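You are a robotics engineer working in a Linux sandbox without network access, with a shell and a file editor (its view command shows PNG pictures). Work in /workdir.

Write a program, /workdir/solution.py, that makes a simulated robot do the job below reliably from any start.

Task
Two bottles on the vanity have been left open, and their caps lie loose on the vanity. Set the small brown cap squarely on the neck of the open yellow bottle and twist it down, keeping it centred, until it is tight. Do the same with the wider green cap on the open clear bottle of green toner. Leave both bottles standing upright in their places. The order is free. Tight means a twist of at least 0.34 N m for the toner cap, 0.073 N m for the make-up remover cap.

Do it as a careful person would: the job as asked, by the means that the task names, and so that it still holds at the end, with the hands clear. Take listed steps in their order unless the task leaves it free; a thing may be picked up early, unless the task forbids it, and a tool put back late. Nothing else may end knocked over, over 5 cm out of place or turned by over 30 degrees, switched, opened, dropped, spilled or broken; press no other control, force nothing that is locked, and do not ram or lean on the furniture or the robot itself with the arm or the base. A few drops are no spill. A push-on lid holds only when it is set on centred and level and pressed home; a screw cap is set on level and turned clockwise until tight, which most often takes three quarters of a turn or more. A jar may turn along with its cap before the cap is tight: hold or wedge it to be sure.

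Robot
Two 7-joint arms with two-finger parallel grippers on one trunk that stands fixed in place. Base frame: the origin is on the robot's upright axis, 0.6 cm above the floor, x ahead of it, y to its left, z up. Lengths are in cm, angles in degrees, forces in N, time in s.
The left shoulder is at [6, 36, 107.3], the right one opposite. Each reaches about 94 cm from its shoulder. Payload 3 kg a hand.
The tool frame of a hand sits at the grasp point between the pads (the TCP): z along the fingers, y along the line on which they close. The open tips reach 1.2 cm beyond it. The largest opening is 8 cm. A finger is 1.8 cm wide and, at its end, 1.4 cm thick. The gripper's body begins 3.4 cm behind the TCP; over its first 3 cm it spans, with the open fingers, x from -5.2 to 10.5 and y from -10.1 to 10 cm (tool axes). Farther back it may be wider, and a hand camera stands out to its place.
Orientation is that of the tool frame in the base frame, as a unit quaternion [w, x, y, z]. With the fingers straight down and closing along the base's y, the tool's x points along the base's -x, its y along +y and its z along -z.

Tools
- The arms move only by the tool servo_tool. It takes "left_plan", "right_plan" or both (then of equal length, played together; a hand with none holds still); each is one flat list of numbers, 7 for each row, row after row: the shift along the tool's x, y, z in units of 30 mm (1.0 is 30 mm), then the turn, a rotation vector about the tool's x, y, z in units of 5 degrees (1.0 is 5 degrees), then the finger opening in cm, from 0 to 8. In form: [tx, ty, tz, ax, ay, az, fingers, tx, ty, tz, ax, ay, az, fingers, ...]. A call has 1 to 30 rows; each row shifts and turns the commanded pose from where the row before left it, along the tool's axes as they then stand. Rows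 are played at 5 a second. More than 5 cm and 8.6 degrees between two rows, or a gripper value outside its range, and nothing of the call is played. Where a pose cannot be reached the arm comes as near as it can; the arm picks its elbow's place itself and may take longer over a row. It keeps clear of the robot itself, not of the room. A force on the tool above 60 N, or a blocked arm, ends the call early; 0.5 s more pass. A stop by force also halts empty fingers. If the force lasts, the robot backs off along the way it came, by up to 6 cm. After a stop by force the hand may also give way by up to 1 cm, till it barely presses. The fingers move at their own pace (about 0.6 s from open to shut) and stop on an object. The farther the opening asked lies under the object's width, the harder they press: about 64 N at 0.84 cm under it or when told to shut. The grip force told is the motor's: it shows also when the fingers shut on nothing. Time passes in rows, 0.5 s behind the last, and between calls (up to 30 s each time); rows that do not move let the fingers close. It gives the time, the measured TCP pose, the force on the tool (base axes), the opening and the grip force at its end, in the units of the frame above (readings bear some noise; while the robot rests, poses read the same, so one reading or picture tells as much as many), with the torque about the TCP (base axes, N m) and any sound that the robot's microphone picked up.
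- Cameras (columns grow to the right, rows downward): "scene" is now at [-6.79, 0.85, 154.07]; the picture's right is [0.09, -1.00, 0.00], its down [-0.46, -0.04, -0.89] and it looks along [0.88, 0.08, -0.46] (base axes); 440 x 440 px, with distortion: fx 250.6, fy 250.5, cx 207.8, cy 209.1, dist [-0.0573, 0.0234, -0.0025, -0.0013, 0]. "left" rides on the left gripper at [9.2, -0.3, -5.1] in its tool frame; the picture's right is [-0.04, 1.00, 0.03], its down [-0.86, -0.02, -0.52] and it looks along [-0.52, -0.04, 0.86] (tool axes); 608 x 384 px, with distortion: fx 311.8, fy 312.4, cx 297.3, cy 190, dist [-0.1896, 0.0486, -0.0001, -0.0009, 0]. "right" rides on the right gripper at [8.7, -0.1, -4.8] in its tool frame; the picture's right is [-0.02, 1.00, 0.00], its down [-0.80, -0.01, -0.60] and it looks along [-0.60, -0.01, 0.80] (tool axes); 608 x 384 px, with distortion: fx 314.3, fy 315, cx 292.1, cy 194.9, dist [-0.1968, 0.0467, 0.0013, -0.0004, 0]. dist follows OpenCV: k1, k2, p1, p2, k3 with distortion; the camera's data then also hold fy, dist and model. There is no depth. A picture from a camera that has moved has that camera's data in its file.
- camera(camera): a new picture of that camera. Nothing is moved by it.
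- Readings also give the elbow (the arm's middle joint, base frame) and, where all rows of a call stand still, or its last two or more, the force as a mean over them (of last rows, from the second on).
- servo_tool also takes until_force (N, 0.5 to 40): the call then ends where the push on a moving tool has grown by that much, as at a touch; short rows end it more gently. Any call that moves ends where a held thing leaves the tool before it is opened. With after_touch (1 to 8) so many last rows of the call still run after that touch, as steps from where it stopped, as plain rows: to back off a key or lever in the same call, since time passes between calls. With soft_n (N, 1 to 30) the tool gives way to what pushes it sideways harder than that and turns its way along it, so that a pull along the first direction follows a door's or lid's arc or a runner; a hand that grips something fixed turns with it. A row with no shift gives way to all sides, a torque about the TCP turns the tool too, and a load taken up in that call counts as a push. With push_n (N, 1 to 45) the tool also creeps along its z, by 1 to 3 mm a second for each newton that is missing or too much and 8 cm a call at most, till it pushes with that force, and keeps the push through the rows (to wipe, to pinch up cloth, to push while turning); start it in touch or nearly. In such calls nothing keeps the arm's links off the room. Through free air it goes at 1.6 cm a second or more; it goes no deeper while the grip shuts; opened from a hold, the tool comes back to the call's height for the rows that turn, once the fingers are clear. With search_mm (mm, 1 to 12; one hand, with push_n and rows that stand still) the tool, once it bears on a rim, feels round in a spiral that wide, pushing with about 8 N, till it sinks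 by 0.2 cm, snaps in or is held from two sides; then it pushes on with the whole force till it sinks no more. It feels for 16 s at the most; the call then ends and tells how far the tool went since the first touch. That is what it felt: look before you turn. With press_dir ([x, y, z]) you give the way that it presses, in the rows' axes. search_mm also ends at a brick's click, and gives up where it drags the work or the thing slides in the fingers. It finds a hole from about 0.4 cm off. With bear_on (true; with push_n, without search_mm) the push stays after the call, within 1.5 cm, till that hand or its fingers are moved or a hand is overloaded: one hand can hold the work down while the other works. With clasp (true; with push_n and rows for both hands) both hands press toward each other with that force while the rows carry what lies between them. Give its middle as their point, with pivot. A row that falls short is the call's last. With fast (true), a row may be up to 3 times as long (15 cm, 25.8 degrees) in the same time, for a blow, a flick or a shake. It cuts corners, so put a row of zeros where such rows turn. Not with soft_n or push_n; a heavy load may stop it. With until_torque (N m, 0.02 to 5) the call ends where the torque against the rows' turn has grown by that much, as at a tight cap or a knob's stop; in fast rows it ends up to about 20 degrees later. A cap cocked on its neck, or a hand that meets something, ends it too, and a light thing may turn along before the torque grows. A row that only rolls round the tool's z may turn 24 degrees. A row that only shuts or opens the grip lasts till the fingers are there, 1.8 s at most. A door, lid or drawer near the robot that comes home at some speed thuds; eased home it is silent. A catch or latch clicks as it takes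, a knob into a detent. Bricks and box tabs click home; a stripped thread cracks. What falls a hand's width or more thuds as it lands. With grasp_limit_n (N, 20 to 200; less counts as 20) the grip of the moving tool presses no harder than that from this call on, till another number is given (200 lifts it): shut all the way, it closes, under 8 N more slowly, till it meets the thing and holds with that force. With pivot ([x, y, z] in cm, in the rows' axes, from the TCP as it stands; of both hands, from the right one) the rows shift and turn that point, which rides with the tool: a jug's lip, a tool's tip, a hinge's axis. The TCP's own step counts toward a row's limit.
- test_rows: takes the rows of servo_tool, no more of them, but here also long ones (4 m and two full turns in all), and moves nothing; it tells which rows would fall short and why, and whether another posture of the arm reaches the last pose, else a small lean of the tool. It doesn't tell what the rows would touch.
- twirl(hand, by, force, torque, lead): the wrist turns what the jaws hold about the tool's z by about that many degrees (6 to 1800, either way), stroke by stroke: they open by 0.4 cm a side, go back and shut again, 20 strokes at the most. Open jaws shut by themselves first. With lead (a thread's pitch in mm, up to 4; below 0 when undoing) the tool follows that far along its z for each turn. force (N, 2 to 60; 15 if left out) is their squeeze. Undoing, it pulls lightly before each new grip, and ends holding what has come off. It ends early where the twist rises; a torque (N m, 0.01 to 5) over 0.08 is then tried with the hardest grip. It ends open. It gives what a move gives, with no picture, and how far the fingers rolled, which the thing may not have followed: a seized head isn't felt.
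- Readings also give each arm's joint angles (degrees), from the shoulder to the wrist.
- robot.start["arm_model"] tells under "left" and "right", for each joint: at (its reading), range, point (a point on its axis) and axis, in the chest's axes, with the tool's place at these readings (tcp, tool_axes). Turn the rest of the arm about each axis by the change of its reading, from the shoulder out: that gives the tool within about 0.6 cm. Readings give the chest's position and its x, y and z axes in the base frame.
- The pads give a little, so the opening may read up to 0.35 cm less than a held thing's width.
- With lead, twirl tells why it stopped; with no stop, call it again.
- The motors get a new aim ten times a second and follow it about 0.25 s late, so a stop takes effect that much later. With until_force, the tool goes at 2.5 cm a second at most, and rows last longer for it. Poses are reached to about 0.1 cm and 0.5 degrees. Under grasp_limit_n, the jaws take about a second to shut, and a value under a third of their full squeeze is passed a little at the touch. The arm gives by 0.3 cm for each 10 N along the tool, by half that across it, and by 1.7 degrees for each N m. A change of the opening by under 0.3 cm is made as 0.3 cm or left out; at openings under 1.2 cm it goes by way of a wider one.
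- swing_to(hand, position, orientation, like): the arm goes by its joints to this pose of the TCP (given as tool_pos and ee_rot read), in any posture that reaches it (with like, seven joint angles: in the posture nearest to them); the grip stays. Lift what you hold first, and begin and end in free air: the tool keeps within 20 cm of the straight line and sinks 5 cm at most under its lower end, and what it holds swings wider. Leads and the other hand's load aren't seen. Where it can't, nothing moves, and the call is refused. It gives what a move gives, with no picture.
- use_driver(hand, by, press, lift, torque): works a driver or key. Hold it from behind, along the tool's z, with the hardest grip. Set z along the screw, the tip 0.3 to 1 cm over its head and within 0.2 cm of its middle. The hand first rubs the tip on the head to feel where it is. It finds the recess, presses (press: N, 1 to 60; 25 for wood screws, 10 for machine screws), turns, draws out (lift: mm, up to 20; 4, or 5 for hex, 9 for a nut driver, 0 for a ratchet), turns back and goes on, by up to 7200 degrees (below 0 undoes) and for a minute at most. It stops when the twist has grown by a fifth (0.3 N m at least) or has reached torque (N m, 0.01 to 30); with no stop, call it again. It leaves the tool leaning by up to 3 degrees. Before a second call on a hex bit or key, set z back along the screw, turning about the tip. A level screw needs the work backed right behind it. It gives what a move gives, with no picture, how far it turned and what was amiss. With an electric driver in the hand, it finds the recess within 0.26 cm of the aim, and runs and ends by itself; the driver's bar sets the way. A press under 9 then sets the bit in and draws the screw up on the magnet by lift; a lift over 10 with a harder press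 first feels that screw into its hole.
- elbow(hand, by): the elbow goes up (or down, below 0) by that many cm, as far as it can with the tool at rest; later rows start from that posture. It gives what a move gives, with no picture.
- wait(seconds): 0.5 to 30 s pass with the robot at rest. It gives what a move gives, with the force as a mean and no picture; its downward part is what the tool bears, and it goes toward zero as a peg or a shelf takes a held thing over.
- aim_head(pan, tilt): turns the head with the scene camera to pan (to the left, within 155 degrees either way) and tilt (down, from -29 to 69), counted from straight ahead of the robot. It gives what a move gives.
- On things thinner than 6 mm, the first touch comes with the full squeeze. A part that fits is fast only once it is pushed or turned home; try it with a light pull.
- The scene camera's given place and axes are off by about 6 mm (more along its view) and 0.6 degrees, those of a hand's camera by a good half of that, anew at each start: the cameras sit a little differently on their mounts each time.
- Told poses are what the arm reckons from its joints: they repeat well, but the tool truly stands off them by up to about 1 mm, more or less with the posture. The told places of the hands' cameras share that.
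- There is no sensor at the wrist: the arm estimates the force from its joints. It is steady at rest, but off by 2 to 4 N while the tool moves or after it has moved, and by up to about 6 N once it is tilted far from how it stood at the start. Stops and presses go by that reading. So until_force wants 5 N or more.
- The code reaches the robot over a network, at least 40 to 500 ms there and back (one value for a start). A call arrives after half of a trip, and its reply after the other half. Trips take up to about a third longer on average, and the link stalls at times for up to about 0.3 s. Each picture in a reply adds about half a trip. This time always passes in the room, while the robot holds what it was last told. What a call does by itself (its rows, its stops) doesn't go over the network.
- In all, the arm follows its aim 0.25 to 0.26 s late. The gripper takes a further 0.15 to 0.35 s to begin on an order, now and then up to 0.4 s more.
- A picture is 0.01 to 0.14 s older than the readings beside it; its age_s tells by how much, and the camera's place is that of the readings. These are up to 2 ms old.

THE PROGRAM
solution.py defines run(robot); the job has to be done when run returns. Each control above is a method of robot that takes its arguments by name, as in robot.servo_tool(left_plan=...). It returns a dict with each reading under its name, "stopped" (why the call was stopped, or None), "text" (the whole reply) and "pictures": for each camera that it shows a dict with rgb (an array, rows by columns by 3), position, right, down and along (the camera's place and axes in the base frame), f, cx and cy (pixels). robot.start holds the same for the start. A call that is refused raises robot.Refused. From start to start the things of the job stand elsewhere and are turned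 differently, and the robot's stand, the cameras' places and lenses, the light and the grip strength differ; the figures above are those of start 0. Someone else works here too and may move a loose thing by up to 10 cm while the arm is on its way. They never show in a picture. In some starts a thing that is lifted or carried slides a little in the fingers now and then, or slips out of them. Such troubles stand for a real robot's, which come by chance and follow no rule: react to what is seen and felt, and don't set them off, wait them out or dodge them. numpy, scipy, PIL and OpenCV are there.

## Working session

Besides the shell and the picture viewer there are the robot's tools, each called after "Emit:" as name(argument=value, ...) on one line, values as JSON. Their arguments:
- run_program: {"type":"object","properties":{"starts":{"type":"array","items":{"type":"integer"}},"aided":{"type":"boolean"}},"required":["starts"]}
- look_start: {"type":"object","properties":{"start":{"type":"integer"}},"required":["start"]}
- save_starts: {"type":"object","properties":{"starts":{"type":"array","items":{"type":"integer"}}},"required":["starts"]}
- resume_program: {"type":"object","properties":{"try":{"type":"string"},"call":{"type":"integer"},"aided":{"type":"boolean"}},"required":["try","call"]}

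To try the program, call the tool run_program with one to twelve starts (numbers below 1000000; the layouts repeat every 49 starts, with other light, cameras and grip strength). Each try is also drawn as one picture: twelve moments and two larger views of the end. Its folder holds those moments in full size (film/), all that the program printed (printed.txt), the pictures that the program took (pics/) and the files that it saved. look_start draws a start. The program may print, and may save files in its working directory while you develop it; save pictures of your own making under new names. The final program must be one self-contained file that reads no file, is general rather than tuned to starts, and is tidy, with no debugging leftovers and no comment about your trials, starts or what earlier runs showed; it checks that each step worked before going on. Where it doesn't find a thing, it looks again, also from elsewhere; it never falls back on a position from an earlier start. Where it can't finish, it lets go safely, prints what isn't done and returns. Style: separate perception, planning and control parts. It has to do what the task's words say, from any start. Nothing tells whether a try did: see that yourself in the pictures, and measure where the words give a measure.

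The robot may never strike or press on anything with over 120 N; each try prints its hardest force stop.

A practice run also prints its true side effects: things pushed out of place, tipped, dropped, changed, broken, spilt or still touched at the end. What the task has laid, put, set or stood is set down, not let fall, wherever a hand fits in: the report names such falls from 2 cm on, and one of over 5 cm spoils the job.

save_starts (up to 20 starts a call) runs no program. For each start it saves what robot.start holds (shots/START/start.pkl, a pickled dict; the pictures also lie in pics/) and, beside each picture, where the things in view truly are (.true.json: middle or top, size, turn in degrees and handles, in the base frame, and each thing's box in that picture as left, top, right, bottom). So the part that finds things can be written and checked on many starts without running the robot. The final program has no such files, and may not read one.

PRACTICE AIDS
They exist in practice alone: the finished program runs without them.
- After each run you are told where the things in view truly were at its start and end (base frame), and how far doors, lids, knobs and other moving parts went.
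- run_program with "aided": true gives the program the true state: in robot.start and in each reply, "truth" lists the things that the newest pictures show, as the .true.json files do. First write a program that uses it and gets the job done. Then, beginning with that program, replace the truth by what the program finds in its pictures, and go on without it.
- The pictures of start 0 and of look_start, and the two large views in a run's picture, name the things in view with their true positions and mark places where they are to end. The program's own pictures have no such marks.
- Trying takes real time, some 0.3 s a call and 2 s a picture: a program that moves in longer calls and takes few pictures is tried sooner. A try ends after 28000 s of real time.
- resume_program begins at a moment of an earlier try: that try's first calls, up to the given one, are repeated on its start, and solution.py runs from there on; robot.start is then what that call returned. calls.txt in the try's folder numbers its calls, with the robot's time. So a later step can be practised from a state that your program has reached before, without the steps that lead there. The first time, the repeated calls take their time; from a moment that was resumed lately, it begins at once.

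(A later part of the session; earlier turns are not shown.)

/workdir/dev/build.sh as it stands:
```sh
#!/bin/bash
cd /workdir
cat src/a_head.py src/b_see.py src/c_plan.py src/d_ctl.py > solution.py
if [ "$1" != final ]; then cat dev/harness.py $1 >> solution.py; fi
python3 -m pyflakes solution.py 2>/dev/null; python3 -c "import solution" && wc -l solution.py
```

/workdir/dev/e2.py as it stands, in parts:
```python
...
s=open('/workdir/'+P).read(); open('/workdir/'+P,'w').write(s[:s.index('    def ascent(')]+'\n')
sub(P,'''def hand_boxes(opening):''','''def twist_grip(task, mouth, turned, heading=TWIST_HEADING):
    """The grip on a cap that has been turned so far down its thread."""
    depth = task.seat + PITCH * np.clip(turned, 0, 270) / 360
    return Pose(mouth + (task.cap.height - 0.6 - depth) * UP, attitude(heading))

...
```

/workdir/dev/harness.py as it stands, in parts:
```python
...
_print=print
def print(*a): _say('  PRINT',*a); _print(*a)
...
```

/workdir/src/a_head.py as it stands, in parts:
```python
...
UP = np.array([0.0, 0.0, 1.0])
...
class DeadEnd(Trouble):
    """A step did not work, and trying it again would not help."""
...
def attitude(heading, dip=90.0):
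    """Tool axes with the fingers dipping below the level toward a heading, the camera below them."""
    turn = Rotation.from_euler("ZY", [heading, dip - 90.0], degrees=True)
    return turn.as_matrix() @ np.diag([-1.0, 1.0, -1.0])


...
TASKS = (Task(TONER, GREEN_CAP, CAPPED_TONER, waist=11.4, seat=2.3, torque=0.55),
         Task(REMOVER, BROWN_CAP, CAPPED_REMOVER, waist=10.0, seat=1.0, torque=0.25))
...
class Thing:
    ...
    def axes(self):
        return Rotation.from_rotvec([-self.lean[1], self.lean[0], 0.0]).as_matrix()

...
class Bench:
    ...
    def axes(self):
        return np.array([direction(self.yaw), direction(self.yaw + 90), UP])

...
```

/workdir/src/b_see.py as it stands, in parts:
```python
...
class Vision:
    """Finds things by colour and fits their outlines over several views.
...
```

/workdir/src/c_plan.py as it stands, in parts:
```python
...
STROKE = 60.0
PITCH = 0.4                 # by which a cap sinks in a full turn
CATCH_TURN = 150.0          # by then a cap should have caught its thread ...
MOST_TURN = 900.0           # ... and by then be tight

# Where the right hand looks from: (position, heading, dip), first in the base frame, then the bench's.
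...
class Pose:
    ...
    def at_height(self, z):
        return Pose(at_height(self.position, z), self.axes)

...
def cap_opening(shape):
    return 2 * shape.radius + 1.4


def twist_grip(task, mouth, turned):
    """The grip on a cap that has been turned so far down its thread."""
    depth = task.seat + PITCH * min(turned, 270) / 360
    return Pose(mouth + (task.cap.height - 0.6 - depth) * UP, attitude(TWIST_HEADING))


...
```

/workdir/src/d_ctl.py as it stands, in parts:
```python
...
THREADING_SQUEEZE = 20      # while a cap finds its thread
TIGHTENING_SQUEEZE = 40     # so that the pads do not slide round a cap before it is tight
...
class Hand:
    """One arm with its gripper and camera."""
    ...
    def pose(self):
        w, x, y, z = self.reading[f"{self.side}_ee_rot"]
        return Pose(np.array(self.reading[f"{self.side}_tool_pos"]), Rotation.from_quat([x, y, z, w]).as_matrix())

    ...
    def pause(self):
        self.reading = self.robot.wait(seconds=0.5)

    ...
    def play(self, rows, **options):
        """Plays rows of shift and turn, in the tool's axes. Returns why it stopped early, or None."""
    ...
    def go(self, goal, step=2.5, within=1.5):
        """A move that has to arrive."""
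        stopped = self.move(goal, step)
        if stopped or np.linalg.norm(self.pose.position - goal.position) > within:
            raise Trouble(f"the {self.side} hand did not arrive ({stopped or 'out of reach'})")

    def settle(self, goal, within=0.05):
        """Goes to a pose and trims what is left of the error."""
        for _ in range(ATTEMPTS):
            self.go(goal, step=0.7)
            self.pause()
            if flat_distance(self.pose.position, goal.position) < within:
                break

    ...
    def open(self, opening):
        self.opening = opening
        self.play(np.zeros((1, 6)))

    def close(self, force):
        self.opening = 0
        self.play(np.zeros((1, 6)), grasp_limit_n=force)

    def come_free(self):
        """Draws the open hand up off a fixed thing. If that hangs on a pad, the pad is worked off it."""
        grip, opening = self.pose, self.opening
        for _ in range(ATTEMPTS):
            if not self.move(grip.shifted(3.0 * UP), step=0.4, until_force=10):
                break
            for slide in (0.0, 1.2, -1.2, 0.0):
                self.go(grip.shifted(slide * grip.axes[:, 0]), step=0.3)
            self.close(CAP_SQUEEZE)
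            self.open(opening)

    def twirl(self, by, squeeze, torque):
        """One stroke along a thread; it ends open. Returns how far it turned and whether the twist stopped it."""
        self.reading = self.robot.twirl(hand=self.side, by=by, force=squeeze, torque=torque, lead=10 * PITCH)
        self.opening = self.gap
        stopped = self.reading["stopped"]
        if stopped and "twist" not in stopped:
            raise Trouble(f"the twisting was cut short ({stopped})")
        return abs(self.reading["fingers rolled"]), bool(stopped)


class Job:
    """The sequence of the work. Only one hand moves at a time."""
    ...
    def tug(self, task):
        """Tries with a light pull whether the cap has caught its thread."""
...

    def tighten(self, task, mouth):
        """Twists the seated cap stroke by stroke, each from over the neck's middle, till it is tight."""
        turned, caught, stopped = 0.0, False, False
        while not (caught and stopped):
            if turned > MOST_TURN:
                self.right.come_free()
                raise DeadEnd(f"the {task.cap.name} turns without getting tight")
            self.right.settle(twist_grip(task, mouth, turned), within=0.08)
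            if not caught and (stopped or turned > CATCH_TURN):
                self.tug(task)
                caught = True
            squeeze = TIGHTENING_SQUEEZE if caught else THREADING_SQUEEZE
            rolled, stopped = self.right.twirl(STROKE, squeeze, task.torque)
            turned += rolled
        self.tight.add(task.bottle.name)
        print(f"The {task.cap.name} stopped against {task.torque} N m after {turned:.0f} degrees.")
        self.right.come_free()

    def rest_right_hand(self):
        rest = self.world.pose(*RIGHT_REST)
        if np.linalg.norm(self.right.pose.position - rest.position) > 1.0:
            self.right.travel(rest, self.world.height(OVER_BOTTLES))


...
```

```bash
cd /workdir; dev/build.sh final; cat runs/035_start3178/printed.txt; ls runs/035_start3178/pics | grep png | tr '\n' ' '
```

```text
1273 solution.py
t: 246.7
left_tool_pos: [60.79, 10.43, 97.87]
left_ee_rot: [0.543, 0.423, 0.641, -0.34]
left_wrist_force: [-6.2, -8.5, 2.8]
left_mean force: [-4.16, -6.6, 2.27]
left_wrist_torque: [0.57, -0.25, -0.39]
left_finger_gap: 4.2
left_finger_force: 39.3
left_joint angles: [-1.7, 14.3, 15.5, 131.6, 115.7, 57.8, -152.0]
left_elbow: [21.49, 34.28, 135.97]
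right_tool_pos: [61.22, 11.12, 102.65]
right_ee_rot: [-0.002, 0.943, -0.334, 0.001]
right_wrist_force: [8.2, 9.1, -2.1]
right_mean force: [6.11, 7.34, -1.51]
right_wrist_torque: [-0.17, -0.13, 0.1]
right_finger_gap: 5.85
right_finger_force: 0.0
right_joint angles: [19.1, 38.3, 30.5, 74.7, -19.3, 71.8, -90.9]
right_elbow: [28.4, -23.8, 127.68]
chest position: [-0.01, -0.0, 107.29]
chest axes: [[1.0, 0.0, 0.0], [0.0, 1.0, 0.0], [0.0, 0.0, 1.0]]
head pan, tilt: [10.1, 37.8]
fingers rolled: 31.0
strokes: 2
stopped: the twist at the wrist rose to the torque asked for {'bot': ([60.9, 10.4, 94.8], -89.0, 2), 'cap': ([60.8, 10.2, 102.0], 46.0, 2)}
servo L [60.75 10.28 98.28] [ 0.9 -0.7  3.2] 4.2 R [ 61.23  11.02 103.04] [ 2.5  2.9 -1.7] 5.97 True {'bot': ([60.9, 10.2, 95.2], -89.0, 2), 'cap': ([60.7, 10.1, 102.4], 46.0, 2)}
servo L [60.69 10.27 98.14] [-1.5 -2.2 -0.9] 4.2 R [ 61.1   10.98 102.9 ] [4.9 2.7 2.4] 5.94 False {'bot': ([60.8, 10.2, 95.0], -89.0, 2), 'cap': ([60.6, 10.1, 102.3], 46.0, 2)}
servo L [61.   10.14 98.02] [10.6 -5.5 -3.2] 4.2 R [ 61.52  10.85 102.8 ] [-9.5  6.9  6.2] 6.0 False {'bot': ([61.1, 10.1, 94.9], -89.0, 2), 'cap': ([61.0, 9.9, 102.2], 46.0, 2)}
servo L [60.68 10.52 98.02] [-4.8  0.9 -7.5] 4.2 R [ 61.09  11.24 102.75] [ 6.5 -3.2  9.1] 5.97 False {'bot': ([60.8, 10.5, 94.9], -89.0, 2), 'cap': ([60.6, 10.3, 102.1], 46.0, 2)}
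servo L [60.73 10.48 98.02] [-2.1  2.9 -9. ] 4.2 R [ 61.16  11.22 102.76] [ 4.4 -1.6  8.8] 6.0 False {'bot': ([60.9, 10.4, 94.9], -89.0, 2), 'cap': ([60.7, 10.3, 102.1], 46.0, 2)}
servo L [61.04 11.06 97.92] [  8.1  10.4 -12.3] 4.2 R [ 60.9   11.04 102.7 ] [-4.5 -9.9 11.4] 3.9 False {'bot': ([61.1, 11.0, 94.8], -88.0, 1), 'cap': ([61.0, 10.9, 102.0], 46.0, 1)}
servo L [60.76 10.54 97.99] [-0.7  1.7 -6.7] 4.2 R [ 61.12  11.2  102.74] [ 3.5 -2.2  9.6] 5.79 False {'bot': ([60.9, 10.5, 94.9], -89.0, 2), 'cap': ([60.7, 10.3, 102.1], 46.0, 2)}
servo L [60.82 10.32 98.75] [2.8 0.1 1.8] 4.2 R [ 61.19  11.02 103.53] [-0.9  0.4 -0.6] 5.79 True {'bot': ([60.9, 10.3, 95.6], -89.0, 2), 'cap': ([60.8, 10.1, 102.9], 46.0, 2)}
servo L [60.83 10.4  98.46] [ 5.4  2.3 -7.5] 4.2 R [ 61.21  11.11 103.2 ] [-2.2 -2.3  9.4] 5.85 False {'bot': ([61.0, 10.3, 95.4], -89.0, 2), 'cap': ([60.8, 10.2, 102.6], 46.0, 2)}
servo L [61.09 10.25 98.25] [ 16.4  -3.6 -16.3] 4.2 R [ 61.59  10.87 103.02] [-14.    2.6  15.8] 5.88 False {'bot': ([61.2, 10.2, 95.1], -89.0, 2), 'cap': ([61.1, 10.0, 102.4], 46.0, 2)}
servo L [60.66 10.56 98.07] [  1.4   5.4 -17.8] 4.2 R [ 61.06  11.22 102.81] [ 2.2 -4.4 19.4] 5.85 False {'bot': ([60.8, 10.5, 95.0], -89.0, 2), 'cap': ([60.6, 10.3, 102.2], 46.0, 2)}
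servo L [60.69 10.53 98.03] [  3.4   5.1 -19.1] 4.2 R [ 61.09  11.19 102.78] [ 0.6 -3.6 20.8] 5.85 False {'bot': ([60.9, 10.5, 94.9], -89.0, 2), 'cap': ([60.7, 10.3, 102.2], 46.0, 2)}
servo L [61.03 11.1  98.  ] [ 11.4  13.4 -20.1] 4.2 R [ 60.88  11.03 102.77] [ -8.9 -12.2  22.2] 3.93 False {'bot': ([61.1, 11.0, 94.9], -89.0, 1), 'cap': ([61.1, 10.9, 102.1], 46.0, 1)}
servo L [60.7  10.55 98.21] [  3.8   4.3 -25.2] 4.2 R [ 61.07  11.21 102.97] [-0.6 -3.9 23.8] 5.85 False {'bot': ([60.8, 10.5, 95.1], -89.0, 2), 'cap': ([60.6, 10.3, 102.4], 46.0, 2)}
servo L [60.78 10.39 99.18] [1.3 2.1 3.4] 4.2 R [ 61.2   11.08 103.98] [ 0.6  0.  -4. ] 5.82 False {'bot': ([60.9, 10.3, 96.1], -89.0, 2), 'cap': ([60.8, 10.2, 103.3], 46.0, 1)}
174_right.png 175_left.png 177_right.png 178_left.png 180_right.png 181_left.png 183_right.png 184_left.png 186_right.png 187_left.png 189_right.png 190_left.png 192_right.png 193_left.png 196_right.png 197_left.png 199_right.png 200_left.png 202_right.png 203_left.png 205_right.png 206_left.png 208_right.png 209_left.png 211_right.png 212_left.png 214_right.png 215_left.png 218_right.png 219_left.png 221_right.png 222_left.png 
```

```bash
cd /workdir; cat > dev/x_f.py <<'EOF'

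# ---------------- experiment: ways of freeing a cap that clings to a pad
ORDER=['rollback','rollon','slide_near','down','counter','hard','wide','pull']
def run(robot):
    R=Hand(robot,'right',Vision()); R.opening=R.gap
    width=4.0 if R.gap>5 else 2.5
    F=lambda: np.array(R.reading['right_wrist_force'])
    def show(tag): _print(tag,'L',np.array(R.reading['left_tool_pos']),'F',F(),'T',R.reading['right_wrist_torque'][2],R.gap)
    def free():
        R.open(width+1.6); R.pause(); show('   open'); return np.linalg.norm(F()[:2])<4
    def roll(a): R.play([[0,0,0,0,0,np.sign(a)*2]]*int(abs(a)/2)); show('roll %d'%a)
    def shift(v): R.play([list(np.array(v)/4)+[0,0,0]]*4); show('shift %s'%v)
    side=-np.sign(F()@R.pose.axes[:,1]); _print('side',side)
    for m in ORDER:
        _print('==',m)
        if m in('rollback','rollon','slide_near','down'): R.open(width+.1); show('near')
        if m=='rollback': roll(-10); roll(-10)
        if m=='rollon': roll(20); roll(10)
        if m=='slide_near': shift([.8,0,0]); shift([-1.6,0,0]); shift([.8,0,0])
        if m=='down': shift([0,0,.6]); shift([0,0,-.6])
        if m=='counter': R.close(25); roll(-2)
        if m=='hard': R.close(200); show('hard')
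        if m=='wide': R.open(8); R.pause(); show('wide')
        if m=='pull':
            R.open(8)
            for k in range(3): shift([0,side*.4,0])
            shift([0,-side*1.2,0])
        if free(): break
EOF
dev/build.sh dev/x_f.py
```

```text
1368 solution.py
```

Emit:
resume_program(try="033_start3178", call=140)

```text
start 3178: the program ran to its end; ended at 262 s after 10 calls; force stops 0; side effects: toner is still touched; picture: runs/036_start3178/film.png
truly, at the start (base frame, cm): make-up remover bottle middle [81.7, 12.9, 94.0], turned 22.0 degrees; toner bottle middle [70.7, 12.0, 94.8], turned -87.0 degrees; make-up remover cap middle [67.6, -8.2, 87.6], turned -87.0 degrees; toner cap middle [60.6, 1.8, 87.7], turned -89.0 degrees; eye pencil middle [73.6, -2.9, 86.8], turned -5.0 degrees; mascara middle [97.6, -7.4, 119.7], turned -87.0 degrees; lipstick cap middle [96.9, -5.4, 118.9], turned -117.0 degrees; lipstick middle [96.9, -5.4, 117.2], turned -117.0 degrees; tweezers arm middle [71.0, 1.3, 86.8], turned to -0.0 degrees (shut 0.0, open 5.0); tweezers middle [70.8, 1.7, 86.8], turned -151.0 degrees; lipstick cap middle [97.3, -3.3, 118.9], turned -117.0 degrees; lipstick middle [97.3, -3.3, 117.2], turned -117.0 degrees
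truly, at the end (base frame, cm): make-up remover bottle middle [81.7, 12.9, 94.0], turned 22.0 degrees; toner bottle middle [61.2, 10.9, 94.7], turned -88.0 degrees; toner cap middle [61.2, 10.8, 102.0], turned 47.0 degrees; tweezers middle [71.6, 5.1, 86.8], turned -153.0 degrees; tweezers arm middle [71.8, 4.7, 86.8], turned to -0.0 degrees (shut 0.0, open 5.0); tweezers middle [70.8, 1.7, 86.8], turned -151.0 degrees; eye pencil middle [73.6, -2.9, 86.8], turned -5.0 degrees; make-up remover cap middle [67.6, -8.2, 87.6], turned -87.0 degrees; lip brush middle [83.1, 4.5, 86.7], turned 7.0 degrees; eye pencil middle [82.7, 2.8, 86.8], turned -173.0 degrees; lip pencil middle [82.3, 1.5, 86.8], turned -175.0 degrees; eyeshadow brush middle [83.8, 0.0, 86.8], turned 1.0 degrees; powder brush middle [80.6, -5.5, 87.9], turned 9.0 degrees; woven vinyl mat middle [87.0, 2.2, 86.3], turned -87.0 degrees; tail comb middle [79.6, -10.0, 86.6], turned -178.0 degrees; lip pencil middle [94.1, 4.4, 93.4], turned -86.0 degrees
truly, parts that move: tweezers arm turns from 0 (shut) to 5 (open) degrees: -0 at the start, -0 to -0 on the way, -0 at the end
side 1.0
== rollback
near L [61.11 10.95 97.8 ] F [ 1.8  3.2 -0.6] T 0.16 4.11
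roll -10 L [61.1  10.95 97.82] F [ 2.8  2.3 -0.3] T -0.3 4.11
roll -10 L [61.12 10.94 97.81] F [0.4 2.4 0.4] T -0.18 4.11
   open L [60.94 10.55 97.88] F [ 3.3  8.1 -1.1] T -0.14 5.52
== rollon
near L [61.11 10.95 97.85] F [ 0.5  2.9 -0.1] T -0.09 4.23
roll 20 L [61.07 10.94 97.84] F [ 2.8  2.8 -1.6] T 0.13 4.2
roll 10 L [61.15 11.06 97.87] F [-1.2  0.9  1.2] T -0.06 4.26
   open L [61.13 10.98 97.84] F [-0.9  1.   1.3] T -0.06 5.64
```

```bash
cd /workdir; dev/build.sh final; cat runs/036_start3178/printed.txt | head -50
```

```text
1273 solution.py
side 1.0
== rollback
near L [61.11 10.95 97.8 ] F [ 1.8  3.2 -0.6] T 0.16 4.11
roll -10 L [61.1  10.95 97.82] F [ 2.8  2.3 -0.3] T -0.3 4.11
roll -10 L [61.12 10.94 97.81] F [0.4 2.4 0.4] T -0.18 4.11
   open L [60.94 10.55 97.88] F [ 3.3  8.1 -1.1] T -0.14 5.52
== rollon
near L [61.11 10.95 97.85] F [ 0.5  2.9 -0.1] T -0.09 4.23
roll 20 L [61.07 10.94 97.84] F [ 2.8  2.8 -1.6] T 0.13 4.2
roll 10 L [61.15 11.06 97.87] F [-1.2  0.9  1.2] T -0.06 4.26
   open L [61.13 10.98 97.84] F [-0.9  1.   1.3] T -0.06 5.64
```

```bash
cd /workdir; grep twirl runs/017_start34/calls.txt runs/018_start4/calls.txt | tr '\n' ';'; head -3 runs/021_start34/calls.txt runs/019_start4/calls.txt; sed -i "s/^ORDER=.*/ORDER=['rollon','rollback','rollback','rollon','slide_near','down','wide','pull']/; s/roll(20); roll(10)/roll(10); roll(10); roll(10)/; s/roll(-10); roll(-10)/roll(-10); roll(-10); roll(-10)/" dev/x_f.py; dev/build.sh dev/x_f.py
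```

```text
runs/017_start34/calls.txt:123 188.2 s twirl;runs/017_start34/calls.txt:126 200.0 s twirl;runs/017_start34/calls.txt:129 211.6 s twirl;runs/017_start34/calls.txt:135 226.6 s twirl;runs/017_start34/calls.txt:138 240.0 s twirl;runs/017_start34/calls.txt:141 262.6 s twirl;runs/017_start34/calls.txt:242 430.1 s twirl;runs/017_start34/calls.txt:247 443.2 s twirl;runs/017_start34/calls.txt:250 454.2 s twirl;runs/017_start34/calls.txt:256 468.5 s twirl;runs/017_start34/calls.txt:261 481.6 s twirl;runs/017_start34/calls.txt:264 501.3 s twirl;runs/018_start4/calls.txt:199 283.8 s twirl;runs/018_start4/calls.txt:202 294.7 s twirl;runs/018_start4/calls.txt:205 305.4 s twirl;runs/018_start4/calls.txt:211 319.7 s twirl;runs/018_start4/calls.txt:214 338.0 s twirl;runs/018_start4/calls.txt:333 524.8 s twirl;runs/018_start4/calls.txt:336 535.4 s twirl;runs/018_start4/calls.txt:339 545.7 s twirl;runs/018_start4/calls.txt:347 561.2 s twirl;runs/018_start4/calls.txt:350 579.1 s twirl;==> runs/021_start34/calls.txt <==
1 2.0 s servo_tool
2 5.7 s swing_to
3 8.3 s servo_tool

==> runs/019_start4/calls.txt <==
1 1.6 s servo_tool
2 5.2 s swing_to
3 7.3 s servo_tool
1368 solution.py
```

Emit:
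resume_program(try="033_start3178", call=140)

```text
start 3178: the program ran to its end; ended at 256 s after 6 calls; force stops 0; side effects: toner is still touched; picture: runs/037_start3178/film.png
truly, at the start (base frame, cm): make-up remover bottle middle [81.7, 12.9, 94.0], turned 22.0 degrees; toner bottle middle [70.7, 12.0, 94.8], turned -87.0 degrees; make-up remover cap middle [67.6, -8.2, 87.6], turned -87.0 degrees; toner cap middle [60.6, 1.8, 87.7], turned -89.0 degrees; eye pencil middle [73.6, -2.9, 86.8], turned -5.0 degrees; mascara middle [97.6, -7.4, 119.7], turned -87.0 degrees; lipstick cap middle [96.9, -5.4, 118.9], turned -117.0 degrees; lipstick middle [96.9, -5.4, 117.2], turned -117.0 degrees; tweezers arm middle [71.0, 1.3, 86.8], turned to -0.0 degrees (shut 0.0, open 5.0); tweezers middle [70.8, 1.7, 86.8], turned -151.0 degrees; lipstick cap middle [97.3, -3.3, 118.9], turned -117.0 degrees; lipstick middle [97.3, -3.3, 117.2], turned -117.0 degrees
truly, at the end (base frame, cm): make-up remover bottle middle [81.7, 12.9, 94.0], turned 22.0 degrees; toner bottle middle [61.2, 10.9, 94.7], turned -88.0 degrees; toner cap middle [61.2, 10.8, 102.0], turned 47.0 degrees; tweezers middle [71.6, 5.1, 86.8], turned -153.0 degrees; tweezers arm middle [71.8, 4.7, 86.8], turned to -0.0 degrees (shut 0.0, open 5.0); tweezers middle [70.8, 1.7, 86.8], turned -151.0 degrees; tweezers arm middle [71.0, 1.3, 86.8], turned to -0.0 degrees (shut 0.0, open 5.0); eye pencil middle [73.6, -2.9, 86.8], turned -5.0 degrees; make-up remover cap middle [67.6, -8.2, 87.6], turned -87.0 degrees; lip brush middle [83.1, 4.5, 86.7], turned 7.0 degrees; eye pencil middle [82.7, 2.8, 86.8], turned -173.0 degrees; lip pencil middle [82.3, 1.5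, 86.8], turned -175.0 degrees; eyeshadow brush middle [83.8, 0.0, 86.8], turned 1.0 degrees; powder brush middle [80.6, -5.5, 87.9], turned 9.0 degrees; woven vinyl mat middle [87.0, 2.2, 86.3], turned -87.0 degrees; tail comb middle [79.6, -10.0, 86.6], turned -178.0 degrees
truly, parts that move: tweezers arm turns from 0 (shut) to 5 (open) degrees: -0 at the start, -0 to -0 on the way, -0 at the end; tweezers arm turns from 0 (shut) to 5 (open) degrees: -0 at the start, -0 to -0 on the way, -0 at the end; tweezers arm turns from 0 (shut) to 5 (open) degrees: -0 at the start, -0 to -0 on the way, -0 at the end
side 1.0
== rollon
near L [61.11 10.95 97.8 ] F [ 1.8  3.2 -0.6] T 0.16 4.11
roll 10 L [61.13 11.04 97.85] F [ 0.1 -0.1  0.7] T -0.18 4.14
roll 10 L [61.12 10.96 97.84] F [-1.   0.9  0.9] T -0.14 4.14
roll 10 L [61.12 10.97 97.83] F [-1.3  0.9 -0.3] T -0.16 4.14
   open L [61.12 10.97 97.83] F [-1.1  0.9 -0.3] T -0.17 5.64
```

Emit:
resume_program(try="017_start34", call=197)

```text
start 34: the program ran to its end; ended at 374 s after 6 calls; force stops 0; side effects: eye remover was pushed out of place; toner was pushed out of place; eye remover is still touched; picture: runs/038_start34/film.png
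truly, at the start (base frame, cm): make-up remover bottle middle [82.2, 11.8, 94.4], turned -14.0 degrees; toner bottle middle [68.5, 15.7, 95.2], turned 8.0 degrees; make-up remover cap middle [66.4, -5.7, 88.0], turned -88.0 degrees; emery board middle [93.8, 11.4, 116.1], turned 95.0 degrees; mascara middle [96.3, -5.4, 119.6], turned -88.0 degrees; lipstick cap middle [95.7, -3.2, 118.8], turned -118.0 degrees; lipstick middle [95.7, -3.2, 117.1], turned -118.0 degrees; lipstick cap middle [96.1, -1.1, 118.8], turned -118.0 degrees; lipstick middle [96.1, -1.1, 117.1], turned -118.0 degrees; lipstick cap middle [95.7, 1.0, 118.8], turned -117.0 degrees; lipstick middle [95.7, 1.0, 117.1], turned -117.0 degrees; lip gloss middle [96.2, 7.6, 118.9], turned -88.0 degrees; lip gloss middle [98.7, 12.0, 118.9], turned -88.0 degrees; toner cap middle [59.9, 4.8, 88.0], turned -82.0 degrees; eye pencil middle [72.6, -0.5, 87.2], turned -6.0 degrees; eye cream tube middle [95.7, 4.8, 118.5], turned -99.0 degrees
truly, at the end (base frame, cm): make-up remover bottle middle [60.6, 11.1, 94.2], turned -24.0 degrees; toner bottle middle [61.9, -17.7, 94.9], turned 9.0 degrees; tweezers middle [70.8, 7.5, 87.2], turned -155.0 degrees; tweezers arm middle [71.0, 7.1, 87.2], turned to -0.0 degrees (shut 0.0, open 5.0); tweezers middle [69.9, 4.2, 87.2], turned -152.0 degrees; tweezers arm middle [70.1, 3.8, 87.2], turned to -0.0 degrees (shut 0.0, open 5.0); eye pencil middle [72.6, -0.5, 87.2], turned -6.0 degrees; make-up remover cap middle [66.4, -5.7, 88.0], turned -88.0 degrees; lip pencil middle [81.2, 3.8, 87.2], turned -176.0 degrees; eye pencil middle [81.7, 5.0, 87.2], turned -174.0 degrees; lip brush middle [82.1, 6.7, 87.1], turned 6.0 degrees; eyeshadow brush middle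 [82.7, 2.2, 87.2], turned 0.0 degrees; powder brush middle [79.4, -3.1, 88.3], turned 8.0 degrees; woven vinyl mat middle [85.9, 4.4, 86.7], turned -88.0 degrees; toner cap middle [61.9, -17.7, 102.2], turned 44.0 degrees; tail comb middle [78.4, -7.5, 87.0], turned -179.0 degrees
truly, parts that move: tweezers arm turns from 0 (shut) to 5 (open) degrees: -0 at the start, -0 to -0 on the way, -0 at the end; tweezers arm turns from 0 (shut) to 5 (open) degrees: -0 at the start, -0 to -0 on the way, -0 at the end; tweezers arm turns from 0 (shut) to 5 (open) degrees: -0 at the start, -0 to -0 on the way, -0 at the end; blush compact lid turns from 0 (shut) to 125 (open) degrees: -0 at the start, -0 to -0 on the way, -0 at the end; blush compact lid turns from 0 (shut) to 125 (open) degrees: -0 at the start, -0 to -0 on the way, -0 at the end; organiser wide upper drawer slides from 0 (shut) to 104 (open) mm: 0.2 at the start, 0.2 to 0.2 on the way, 0.2 at the end; powder compact lid turns from 0 (shut) to 125 (open) degrees: -0 at the start, -0 to -0 on the way, -0 at the end; eyeshadow quad lid turns from 0 (shut) to 125 (open) degrees: -0 at the start, -0 to -0 on the way, -0 at the end
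side 1.0
== rollon
near L [60.55 11.16 96.6 ] F [ 1.2 -1.   0.4] T -0.13 2.87
roll 10 L [60.54 11.16 96.6 ] F [ 0.5 -2.7 -0.2] T -0.08 2.57
roll 10 L [60.54 11.16 96.6 ] F [-0.4 -1.4  0.1] T 0.03 2.57
roll 10 L [60.54 11.16 96.6 ] F [-1.  -1.1  1.1] T 0.07 2.57
   open L [60.54 11.16 96.6 ] F [-0.9 -1.1  1.1] T 0.07 4.06
```

Emit:
resume_program(try="018_start4", call=170)

```text
start 4: the program ran to its end; ended at 248 s after 6 calls; force stops 0; side effects: toner is still touched; picture: runs/039_start4/film.png
truly, at the start (base frame, cm): make-up remover bottle middle [82.1, 8.2, 93.9], turned 172.0 degrees; toner bottle middle [74.3, 10.9, 94.7], turned 123.0 degrees; make-up remover cap middle [69.1, -9.0, 87.5], turned -88.0 degrees; toner cap middle [62.5, 1.8, 87.5], turned -90.0 degrees
truly, at the end (base frame, cm): make-up remover bottle middle [82.1, 8.2, 93.9], turned 172.0 degrees; toner bottle middle [63.1, 8.5, 94.5], turned 123.0 degrees; toner cap middle [63.5, -2.4, 87.5], turned -140.0 degrees; tweezers middle [73.4, 4.3, 86.7], turned -154.0 degrees; tweezers arm middle [73.6, 3.9, 86.7], turned to -0.0 degrees (shut 0.0, open 5.0); tweezers middle [72.5, 0.8, 86.7], turned -152.0 degrees; tweezers arm middle [72.8, 0.4, 86.7], turned to -0.0 degrees (shut 0.0, open 5.0); eye pencil middle [75.3, -3.9, 86.7], turned -6.0 degrees; make-up remover cap middle [69.1, -9.0, 87.5], turned -88.0 degrees; lip brush middle [84.8, 3.5, 86.6], turned 6.0 degrees; eye pencil middle [84.3, 1.8, 86.7], turned -174.0 degrees; lip pencil middle [83.9, 0.5, 86.7], turned -176.0 degrees; eyeshadow brush middle [85.4, -1.1, 86.7], turned 0.0 degrees; powder brush middle [82.1, -6.6, 87.8], turned 8.0 degrees; woven vinyl mat middle [88.6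, 1.2, 86.2], turned -88.0 degrees; tail comb middle [81.2, -11.1, 86.5], turned -179.0 degrees
truly, parts that move: tweezers arm turns from 0 (shut) to 5 (open) degrees: -0 at the start, -0 to -0 on the way, -0 at the end; tweezers arm turns from 0 (shut) to 5 (open) degrees: -0 at the start, -0 to -0 on the way, -0 at the end; tweezers arm turns from 0 (shut) to 5 (open) degrees: -0 at the start, -0 to -0 on the way, -0 at the end; blush compact lid turns from 0 (shut) to 125 (open) degrees: -0 at the start, -0 to -0 on the way, -0 at the end; blush compact lid turns from 0 (shut) to 125 (open) degrees: -0 at the start, -0 to -0 on the way, -0 at the end; organiser wide upper drawer slides from 0 (shut) to 105 (open) mm: 0 at the start, 0 to 0 on the way, 0 at the end
side 1.0
== rollon
near L [63.04  8.68 97.51] F [ 1.  -0.5 -0.9] T -0.2 4.06
roll 10 L [63.04  8.67 97.51] F [ 0.9 -0.2  0. ] T -0.19 4.06
roll 10 L [63.04  8.67 97.51] F [-0.1  0.5  0.5] T -0.21 4.06
roll 10 L [63.04  8.67 97.51] F [0.5 0.3 0.6] T -0.17 4.06
   open L [63.04  8.67 97.51] F [0.4 0.3 0.6] T -0.17 5.56
```

```bash
cd /workdir; dev/build.sh final
```

```text
1273 solution.py
```

```bash
cd /workdir; grep twirl runs/021_start34/calls.txt | tail -1; grep twirl runs/019_start4/calls.txt | tail -1; grep -n "'by'" runs/017_start34/trace.txt | cut -c1-200; dev/build.sh dev/x_f.py
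```

```text
141 262.6 s twirl
214 338.0 s twirl
96:123 188.2 close_bottle/tighten R [ 60.49  11.06 103.36] F [ 1.1 -1.7  1.3] g 6.04 {'by': 60.0} {'fingers rolled': 60.0, 'strokes': 1} 
98:126 200.0 close_bottle/tighten R [ 60.52  11.14 103.34] F [ 1.2 -2.9  1.4] g 5.87 {'by': 60.0} {'fingers rolled': 60.0, 'strokes': 1} 
100:129 211.6 close_bottle/tighten R [ 60.5   11.15 103.28] F [ 0.5 -0.9  0.9] g 6.01 {'by': 60.0} {'fingers rolled': 60.0, 'strokes': 1} 
105:135 226.6 close_bottle/tighten R [ 60.42  11.05 103.26] F [ 0.6 -0.1  0.5] g 6.04 {'by': 60.0} {'fingers rolled': 60.0, 'strokes': 1} 
107:138 240.0 close_bottle/tighten R [ 60.48  11.12 103.17] F [-0.5 -1.9  1.4] g 6.01 {'by': 60.0} {'fingers rolled': 60.0, 'strokes': 1} 
109:141 262.6 close_bottle/tighten R [ 60.47  11.05 103.21] F [-0.2 -1.3 -0.5] g 6.07 {'by': 60.0} {'fingers rolled': 47.0, 'strokes': 2} STOP the twist at the wrist rose to the torque asked for
177:242 430.1 close_bottle/tighten R [ 60.87  10.95 102.14] F [ 8.4 -1.5 -0.4] g 3.8 {'by': 60.0} {'fingers rolled': 60.0, 'strokes': 1} 
180:247 443.2 close_bottle/tighten R [ 60.53  11.09 102.36] F [-0.3  0.6  0.2] g 3.89 {'by': 60.0} {'fingers rolled': 60.0, 'strokes': 1} 
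182:250 454.2 close_bottle/tighten R [ 60.51  11.11 102.33] F [ 0.  -2.6  0.9] g 3.89 {'by': 60.0} {'fingers rolled': 60.0, 'strokes': 1} 
187:256 468.5 close_bottle/tighten R [ 60.58  11.06 102.32] F [ 1.3 -1.6 -0.2] g 3.86 {'by': 60.0} {'fingers rolled': 60.0, 'strokes': 1} 
190:261 481.6 close_bottle/tighten R [ 60.56  11.12 102.2 ] F [ 0.2 -3.3 -0.4] g 3.89 {'by': 60.0} {'fingers rolled': 60.0, 'strokes': 1} 
192:264 501.3 close_bottle/tighten R [ 60.59  11.1  102.21] F [ 1.6 -0.4  0.5] g 3.89 {'by': 60.0} {'fingers rolled': 48.0, 'strokes': 2} STOP the twist at the wrist rose to the torque asked for
1368 solution.py
```

Emit:
resume_program(try="017_start34", call=242)

```text
start 34: the program ran to its end; ended at 466 s after 24 calls; force stops 0; side effects: toner was pushed out of place; eye remover was pushed out of place; eye remover is still touched; picture: runs/040_start34/film.png
truly, at the start (base frame, cm): make-up remover bottle middle [82.2, 11.8, 94.4], turned -14.0 degrees; toner bottle middle [68.5, 15.7, 95.2], turned 8.0 degrees; make-up remover cap middle [66.4, -5.7, 88.0], turned -88.0 degrees; emery board middle [93.8, 11.4, 116.1], turned 95.0 degrees; mascara middle [96.3, -5.4, 119.6], turned -88.0 degrees; lipstick cap middle [95.7, -3.2, 118.8], turned -118.0 degrees; lipstick middle [95.7, -3.2, 117.1], turned -118.0 degrees; lipstick cap middle [96.1, -1.1, 118.8], turned -118.0 degrees; lipstick middle [96.1, -1.1, 117.1], turned -118.0 degrees; lipstick cap middle [95.7, 1.0, 118.8], turned -117.0 degrees; lipstick middle [95.7, 1.0, 117.1], turned -117.0 degrees; lip gloss middle [96.2, 7.6, 118.9], turned -88.0 degrees; lip gloss middle [98.7, 12.0, 118.9], turned -88.0 degrees; toner cap middle [59.9, 4.8, 88.0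], turned -82.0 degrees; eye pencil middle [72.6, -0.5, 87.2], turned -6.0 degrees; eye cream tube middle [95.7, 4.8, 118.5], turned -99.0 degrees
truly, at the end (base frame, cm): make-up remover bottle middle [60.6, 11.1, 94.2], turned -23.0 degrees; toner bottle middle [61.9, -17.7, 94.9], turned 9.0 degrees; make-up remover cap middle [60.5, 11.1, 101.8], turned -123.0 degrees; tweezers middle [70.8, 7.5, 87.2], turned -155.0 degrees; tweezers arm middle [71.0, 7.1, 87.2], turned to -0.0 degrees (shut 0.0, open 5.0); tweezers middle [69.9, 4.2, 87.2], turned -152.0 degrees; tweezers arm middle [70.1, 3.8, 87.2], turned to -0.0 degrees (shut 0.0, open 5.0); eye pencil middle [72.6, -0.5, 87.2], turned -6.0 degrees; lip pencil middle [81.2, 3.8, 87.2], turned -176.0 degrees; eye pencil middle [81.7, 5.0, 87.2], turned -174.0 degrees; lip brush middle [82.1, 6.7, 87.1], turned 6.0 degrees; eyeshadow brush middle [82.7, 2.2, 87.2], turned 0.0 degrees; powder brush middle [79.4, -3.1, 88.3], turned 8.0 degrees; woven vinyl mat middle [85.9, 4.4, 86.7], turned -88.0 degrees; toner cap middle [61.9, -17.7, 102.2], turned 44.0 degrees; tail comb middle [78.4, -7.5, 87.0], turned -179.0 degrees
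truly, parts that move: tweezers arm turns from 0 (shut) to 5 (open) degrees: -0 at the start, -0 to -0 on the way, -0 at the end; tweezers arm turns from 0 (shut) to 5 (open) degrees: -0 at the start, -0 to -0 on the way, -0 at the end; tweezers arm turns from 0 (shut) to 5 (open) degrees: -0 at the start, -0 to -0 on the way, -0 at the end; blush compact lid turns from 0 (shut) to 125 (open) degrees: -0 at the start, -0 to -0 on the way, -0 at the end; blush compact lid turns from 0 (shut) to 125 (open) degrees: -0 at the start, -0 to -0 on the way, -0 at the end; organiser wide upper drawer slides from 0 (shut) to 104 (open) mm: 0.2 at the start, 0.2 to 0.2 on the way, 0.2 at the end; powder compact lid turns from 0 (shut) to 125 (open) degrees: -0 at the start, -0 to -0 on the way, -0 at the end; eyeshadow quad lid turns from 0 (shut) to 125 (open) degrees: -0 at the start, -0 to -0 on the way, -0 at the end
side 1.0
== rollon
near L [60.52 11.15 96.57] F [ 2.1 -2.1  0.9] T 0.04 2.57
roll 10 L [60.54 11.16 96.57] F [ 2.3 -2.8 -0.7] T 0.11 2.57
roll 10 L [60.55 11.16 96.58] F [ 0.9 -2.2 -1.8] T 0.17 2.57
roll 10 L [60.55 11.17 96.57] F [ 1.5 -3.3  0.3] T 0.29 2.57
   open L [60.41 11.22 96.65] F [ 6.7 -4.6 -0.8] T 0.14 4.03
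== rollback
near L [60.58 11.16 96.63] F [-0.1 -2.2 -0.5] T 0.04 2.48
roll -10 L [60.56 11.16 96.63] F [ 0.1 -1.1 -1.1] T -0.02 2.48
roll -10 L [60.56 11.17 96.62] F [ 1.  -1.1  1.7] T -0.05 2.48
roll -10 L [60.56 11.17 96.62] F [ 0.  -1.   1.9] T 0.09 2.48
   open L [60.25 11.05 96.64] F [ 8.8 -0.8  1.1] T 0.06 4.03
== rollback
near L [60.56 11.13 96.58] F [0.3 0.4 1.7] T 0.13 2.71
roll -10 L [60.55 11.16 96.59] F [ 1.5 -0.7  3.1] T 0.03 2.71
roll -10 L [60.55 11.15 96.58] F [ 0.3 -1.   2.5] T 0.05 2.71
roll -10 L [60.55 11.13 96.58] F [1.8 0.2 0.4] T 0.0 2.71
   open L [60.29 10.88 96.63] F [ 9.6  3.7 -0.9] T 0.04 4.03
== rollon
near L [60.53 11.15 96.59] F [2.4 0.7 0.6] T 0.08 2.71
roll 10 L [60.52 11.14 96.59] F [1.8 0.9 0.7] T 0.08 2.71
roll 10 L [60.54 11.16 96.59] F [2.  0.2 0.2] T 0.09 2.71
roll 10 L [60.51 11.16 96.59] F [ 1.  -1.1 -0.1] T 0.03 2.71
   open L [60.53 11.16 96.59] F [-1.  -0.8  0.4] T 0.04 4.09
```

Emit:
resume_program(try="018_start4", call=214)

```text
start 4: the program ran to its end; ended at 346 s after 6 calls; force stops 0; side effects: toner is still touched; picture: runs/041_start4/film.png
truly, at the start (base frame, cm): make-up remover bottle middle [82.1, 8.2, 93.9], turned 172.0 degrees; toner bottle middle [74.3, 10.9, 94.7], turned 123.0 degrees; make-up remover cap middle [69.1, -9.0, 87.5], turned -88.0 degrees; toner cap middle [62.5, 1.8, 87.5], turned -90.0 degrees
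truly, at the end (base frame, cm): make-up remover bottle middle [82.1, 8.2, 93.9], turned 172.0 degrees; toner bottle middle [63.1, 8.5, 94.7], turned 123.0 degrees; toner cap middle [63.1, 8.5, 101.9], turned -15.0 degrees; tweezers middle [73.4, 4.3, 86.7], turned -154.0 degrees; tweezers arm middle [73.6, 3.9, 86.7], turned to -0.0 degrees (shut 0.0, open 5.0); tweezers middle [72.5, 0.8, 86.7], turned -152.0 degrees; tweezers arm middle [72.8, 0.4, 86.7], turned to -0.0 degrees (shut 0.0, open 5.0); eye pencil middle [75.3, -3.9, 86.7], turned -6.0 degrees; make-up remover cap middle [69.1, -9.0, 87.5], turned -88.0 degrees; lip brush middle [84.8, 3.5, 86.6], turned 6.0 degrees; eye pencil middle [84.3, 1.8, 86.7], turned -174.0 degrees; lip pencil middle [83.9, 0.5, 86.7], turned -176.0 degrees; eyeshadow brush middle [85.4, -1.1, 86.7], turned 0.0 degrees; powder brush middle [82.1, -6.6, 87.8], turned 8.0 degrees; woven vinyl mat middle [88.6, 1.2, 86.2], turned -88.0 degrees; tail comb middle [81.2, -11.1, 86.5], turned -179.0 degrees
truly, parts that move: tweezers arm turns from 0 (shut) to 5 (open) degrees: -0 at the start, -0 to -0 on the way, -0 at the end; tweezers arm turns from 0 (shut) to 5 (open) degrees: -0 at the start, -0 to -0 on the way, -0 at the end; tweezers arm turns from 0 (shut) to 5 (open) degrees: -0 at the start, -0 to -0 on the way, -0 at the end; blush compact lid turns from 0 (shut) to 125 (open) degrees: -0 at the start, -0 to -0 on the way, -0 at the end; blush compact lid turns from 0 (shut) to 125 (open) degrees: -0 at the start, -0 to -0 on the way, -0 at the end; organiser wide upper drawer slides from 0 (shut) to 105 (open) mm: 0 at the start, 0 to 0 on the way, 0 at the end
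side 1.0
== rollon
near L [62.94  8.51 97.71] F [ 5.6  1.5 -0.6] T -0.08 4.21
roll 10 L [63.07  8.61 97.69] F [ 0.2 -0.3  0. ] T -0.02 4.28
roll 10 L [63.08  8.61 97.69] F [ 0.1 -1.8 -0.3] T 0.06 4.28
roll 10 L [63.07  8.6  97.69] F [-0.4 -0.3 -1. ] T 0.1 4.28
   open L [63.08  8.61 97.69] F [ 0.   0.4 -0.7] T 0.11 5.56
```

```bash
cd /workdir; dev/build.sh final
```

```text
1273 solution.py
```

```bash
cd /workdir; python3 - <<'EOF'
import re
p='src/d_ctl.py'; s=open(p).read()
def sub(a,b):
    global s
    assert s.count(a)==1,(a,s.count(a)); s=s.replace(a,b)
def between(a,b,new):
    global s
    i=s.index(a); j=s.index(b,i); s=s[:i]+new+s[j:]
between("    def come_free(self):","    def twirl(",'''    def force_at(self, opening):
        self.open(opening)
        self.pause()
        return np.array(self.reading[f"{self.side}_wrist_force"])

    def clings(self, shape):
        """Whether a fixed thing hangs on one of the open fingers, so that the force changes with their opening."""
        narrow, wide = self.force_at(2 * shape.radius + 0.6), self.force_at(2 * shape.radius + 1.6)
        return np.linalg.norm(wide - narrow) > 2.5

    def roll_off(self, shape):
        """Works the pads off a tight cap by rolling them on round it, barely touching."""
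        opening = self.opening
        self.open(2 * shape.radius + 0.1)
        self.play([[0, 0, 0, 0, 0, 2.0]] * 15)
        self.open(opening)

''')
between("    def tighten(self, task, mouth):","    def rest_right_hand(",'''    def tighten(self, task, mouth):
        """Twists the seated cap stroke by stroke till it is tight and the fingers are free of it."""
        turned, caught, stopped = 0.0, False, False
        for _ in range(MOST_STROKES):
            self.right.settle(twist_grip(task, mouth, turned), within=0.08)
            if not caught and (stopped or turned > CATCH_TURN):
                self.tug(task)
                caught = True
            squeeze = TIGHTENING_SQUEEZE if caught else THREADING_SQUEEZE
            rolled, stopped = self.right.twirl(STROKE, squeeze, task.torque)
            turned += rolled
            if not (caught and stopped):
                continue
            if not self.right.clings(task.cap):
                self.tight.add(task.bottle.name)
                print(f"The {task.cap.name} stopped against {task.torque} N m after {turned:.0f} degrees.")
                return
            print(f"The {task.cap.name} clings to a finger.")
            self.right.roll_off(task.cap)
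        raise DeadEnd(f"the {task.cap.name} could not be left tight")

''')
open(p,'w').write(s)
p='src/c_plan.py'; s=open(p).read()
sub('''CATCH_TURN = 150.0          # by then a cap should have caught its thread ...
MOST_TURN = 900.0           # ... and by then be tight
''','''CATCH_TURN = 150.0          # by then a cap should have caught its thread ...
MOST_STROKES = 14           # ... and after so many strokes be tight
''')
open(p,'w').write(s)
EOF
cat > dev/x_g.py <<'EOF'

# ---------------- experiment: loosen and tighten again and again
CYCLES=120
def run(robot):
    global CATCH_TURN, print
    CATCH_TURN=-1; said=[]; print=lambda *a: said.append(a[0])
    job=Job(robot); R,L=job.right,job.left; R.opening=R.gap; L.opening=0
    task=TASKS[0] if R.gap>5 else TASKS[1]; job.tug=lambda t:None
    fa=Hand.force_at; fs=[]
    def force_at(s,o): fs.append(fa(s,o)); return fs[-1]
    Hand.force_at=force_at
    z=R.pose.position[2]
    c=R.clings(task.cap); _print('at first',c,fs)
    if c: R.roll_off(task.cap); _print('then',R.clings(task.cap),fs[-2:])
    R.close(25); centre=at_height(R.pose.position,z); R.open(cap_opening(task.cap))
    rng=np.random.default_rng(1); free=[]; strokes=[]
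    for n in range(CYCLES):
        mouth=centre-twist_grip(task,np.zeros(3),0).position+rng.uniform(-1,1,3)*[.12,.12,.2]+.1*UP
        R.go(Pose(centre,attitude(95)),step=.7); R.close(40)
        R.play([[0,0,0,0,0,-5]]*int(rng.integers(3,10))); R.open(cap_opening(task.cap))
        said.clear(); fs.clear(); t=R.reading['t']
        try: job.tighten(task,mouth)
        except Trouble as e: _print(n,'TROUBLE',e,said); break
        d=[round(float(np.linalg.norm(b-a)),1) for a,b in zip(fs[::2],fs[1::2])]; free.append(d[-1]); strokes.append(R.reading['t']-t)
        if len(said)>1: _print(n,'cling',d,said[-1][-22:])
        if n%3==2: L.open(5.5); R.close(25); R.settle(Pose(centre,R.pose.axes)); L.close(50); R.open(cap_opening(task.cap))
    _print('cycles',n+1,'free dF max',max(free),'time',np.percentile(strokes,[50,90,100]))
EOF
dev/build.sh dev/x_g.py
```

```text
1376 solution.py
```

Emit:
resume_program(try="033_start3178", call=140)

```text
start 3178: the program crashed; ended at 247 s after 0 calls; force stops 0; side effects: toner is still touched; toner/cap is still touched; picture: runs/042_start3178/film.png
truly, at the start (base frame, cm): make-up remover bottle middle [81.7, 12.9, 94.0], turned 22.0 degrees; toner bottle middle [70.7, 12.0, 94.8], turned -87.0 degrees; make-up remover cap middle [67.6, -8.2, 87.6], turned -87.0 degrees; toner cap middle [60.6, 1.8, 87.7], turned -89.0 degrees; eye pencil middle [73.6, -2.9, 86.8], turned -5.0 degrees; mascara middle [97.6, -7.4, 119.7], turned -87.0 degrees; lipstick cap middle [96.9, -5.4, 118.9], turned -117.0 degrees; lipstick middle [96.9, -5.4, 117.2], turned -117.0 degrees; tweezers arm middle [71.0, 1.3, 86.8], turned to -0.0 degrees (shut 0.0, open 5.0); tweezers middle [70.8, 1.7, 86.8], turned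 -151.0 degrees; lipstick cap middle [97.3, -3.3, 118.9], turned -117.0 degrees; lipstick middle [97.3, -3.3, 117.2], turned -117.0 degrees
truly, at the end (base frame, cm): make-up remover bottle middle [81.7, 12.9, 94.0], turned 22.0 degrees; toner bottle middle [60.9, 10.4, 94.8], turned -89.0 degrees; toner cap middle [60.8, 10.2, 102.0], turned 46.0 degrees; tweezers middle [71.6, 5.1, 86.8], turned -153.0 degrees; tweezers arm middle [71.8, 4.7, 86.8], turned to -0.0 degrees (shut 0.0, open 5.0); tweezers middle [70.8, 1.7, 86.8], turned -151.0 degrees; eye pencil middle [73.6, -2.9, 86.8], turned -5.0 degrees; make-up remover cap middle [67.6, -8.2, 87.6], turned -87.0 degrees; lip brush middle [83.1, 4.5, 86.7], turned 7.0 degrees; eye pencil middle [82.7, 2.8, 86.8], turned -173.0 degrees; lip pencil middle [82.3, 1.5, 86.8], turned -175.0 degrees; eyeshadow brush middle [83.8, 0.0, 86.8], turned 1.0 degrees; powder brush middle [80.6, -5.5, 87.9], turned 9.0 degrees; woven vinyl mat middle [87.0, 2.2, 86.3], turned -87.0 degrees; tail comb middle [79.6, -10.0, 86.6], turned -178.0 degrees; lip pencil middle [94.1, 4.4, 93.4], turned -86.0 degrees
truly, parts that move: tweezers arm turns from 0 (shut) to 5 (open) degrees: -0 at the start, -0 to -0 on the way, -0 at the end
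Traceback (most recent call last):
  File "solution.py", line 1356, in run
    job=Job(robot); R,L=job.right,job.left; R.opening=R.gap; L.opening=0
  File "solution.py", line 925, in __init__
    lens = (robot.start["pictures"]["left"]["position"] - self.left.pose.position) @ self.left.pose.axes
            ~~~~~~~~~~~~~~~~~~~~~~~^^^^^^^^
KeyError: 'left'
```

```bash
cd /workdir; dev/build.sh final; cat runs/042_start3178/printed.txt
```

```text
1282 solution.py
Traceback (most recent call last):
  File "solution.py", line 1356, in run
    job=Job(robot); R,L=job.right,job.left; R.opening=R.gap; L.opening=0
  File "solution.py", line 925, in __init__
    lens = (robot.start["pictures"]["left"]["position"] - self.left.pose.position) @ self.left.pose.axes
            ~~~~~~~~~~~~~~~~~~~~~~~^^^^^^^^
KeyError: 'left'
```

```bash
cd /workdir; sed -i "s/^    job=Job(robot);/    robot.start['pictures'].update(robot.camera(camera='left')['pictures'])\n    job=Job(robot);/" dev/x_g.py; dev/build.sh dev/x_g.py
```

```text
1377 solution.py
```

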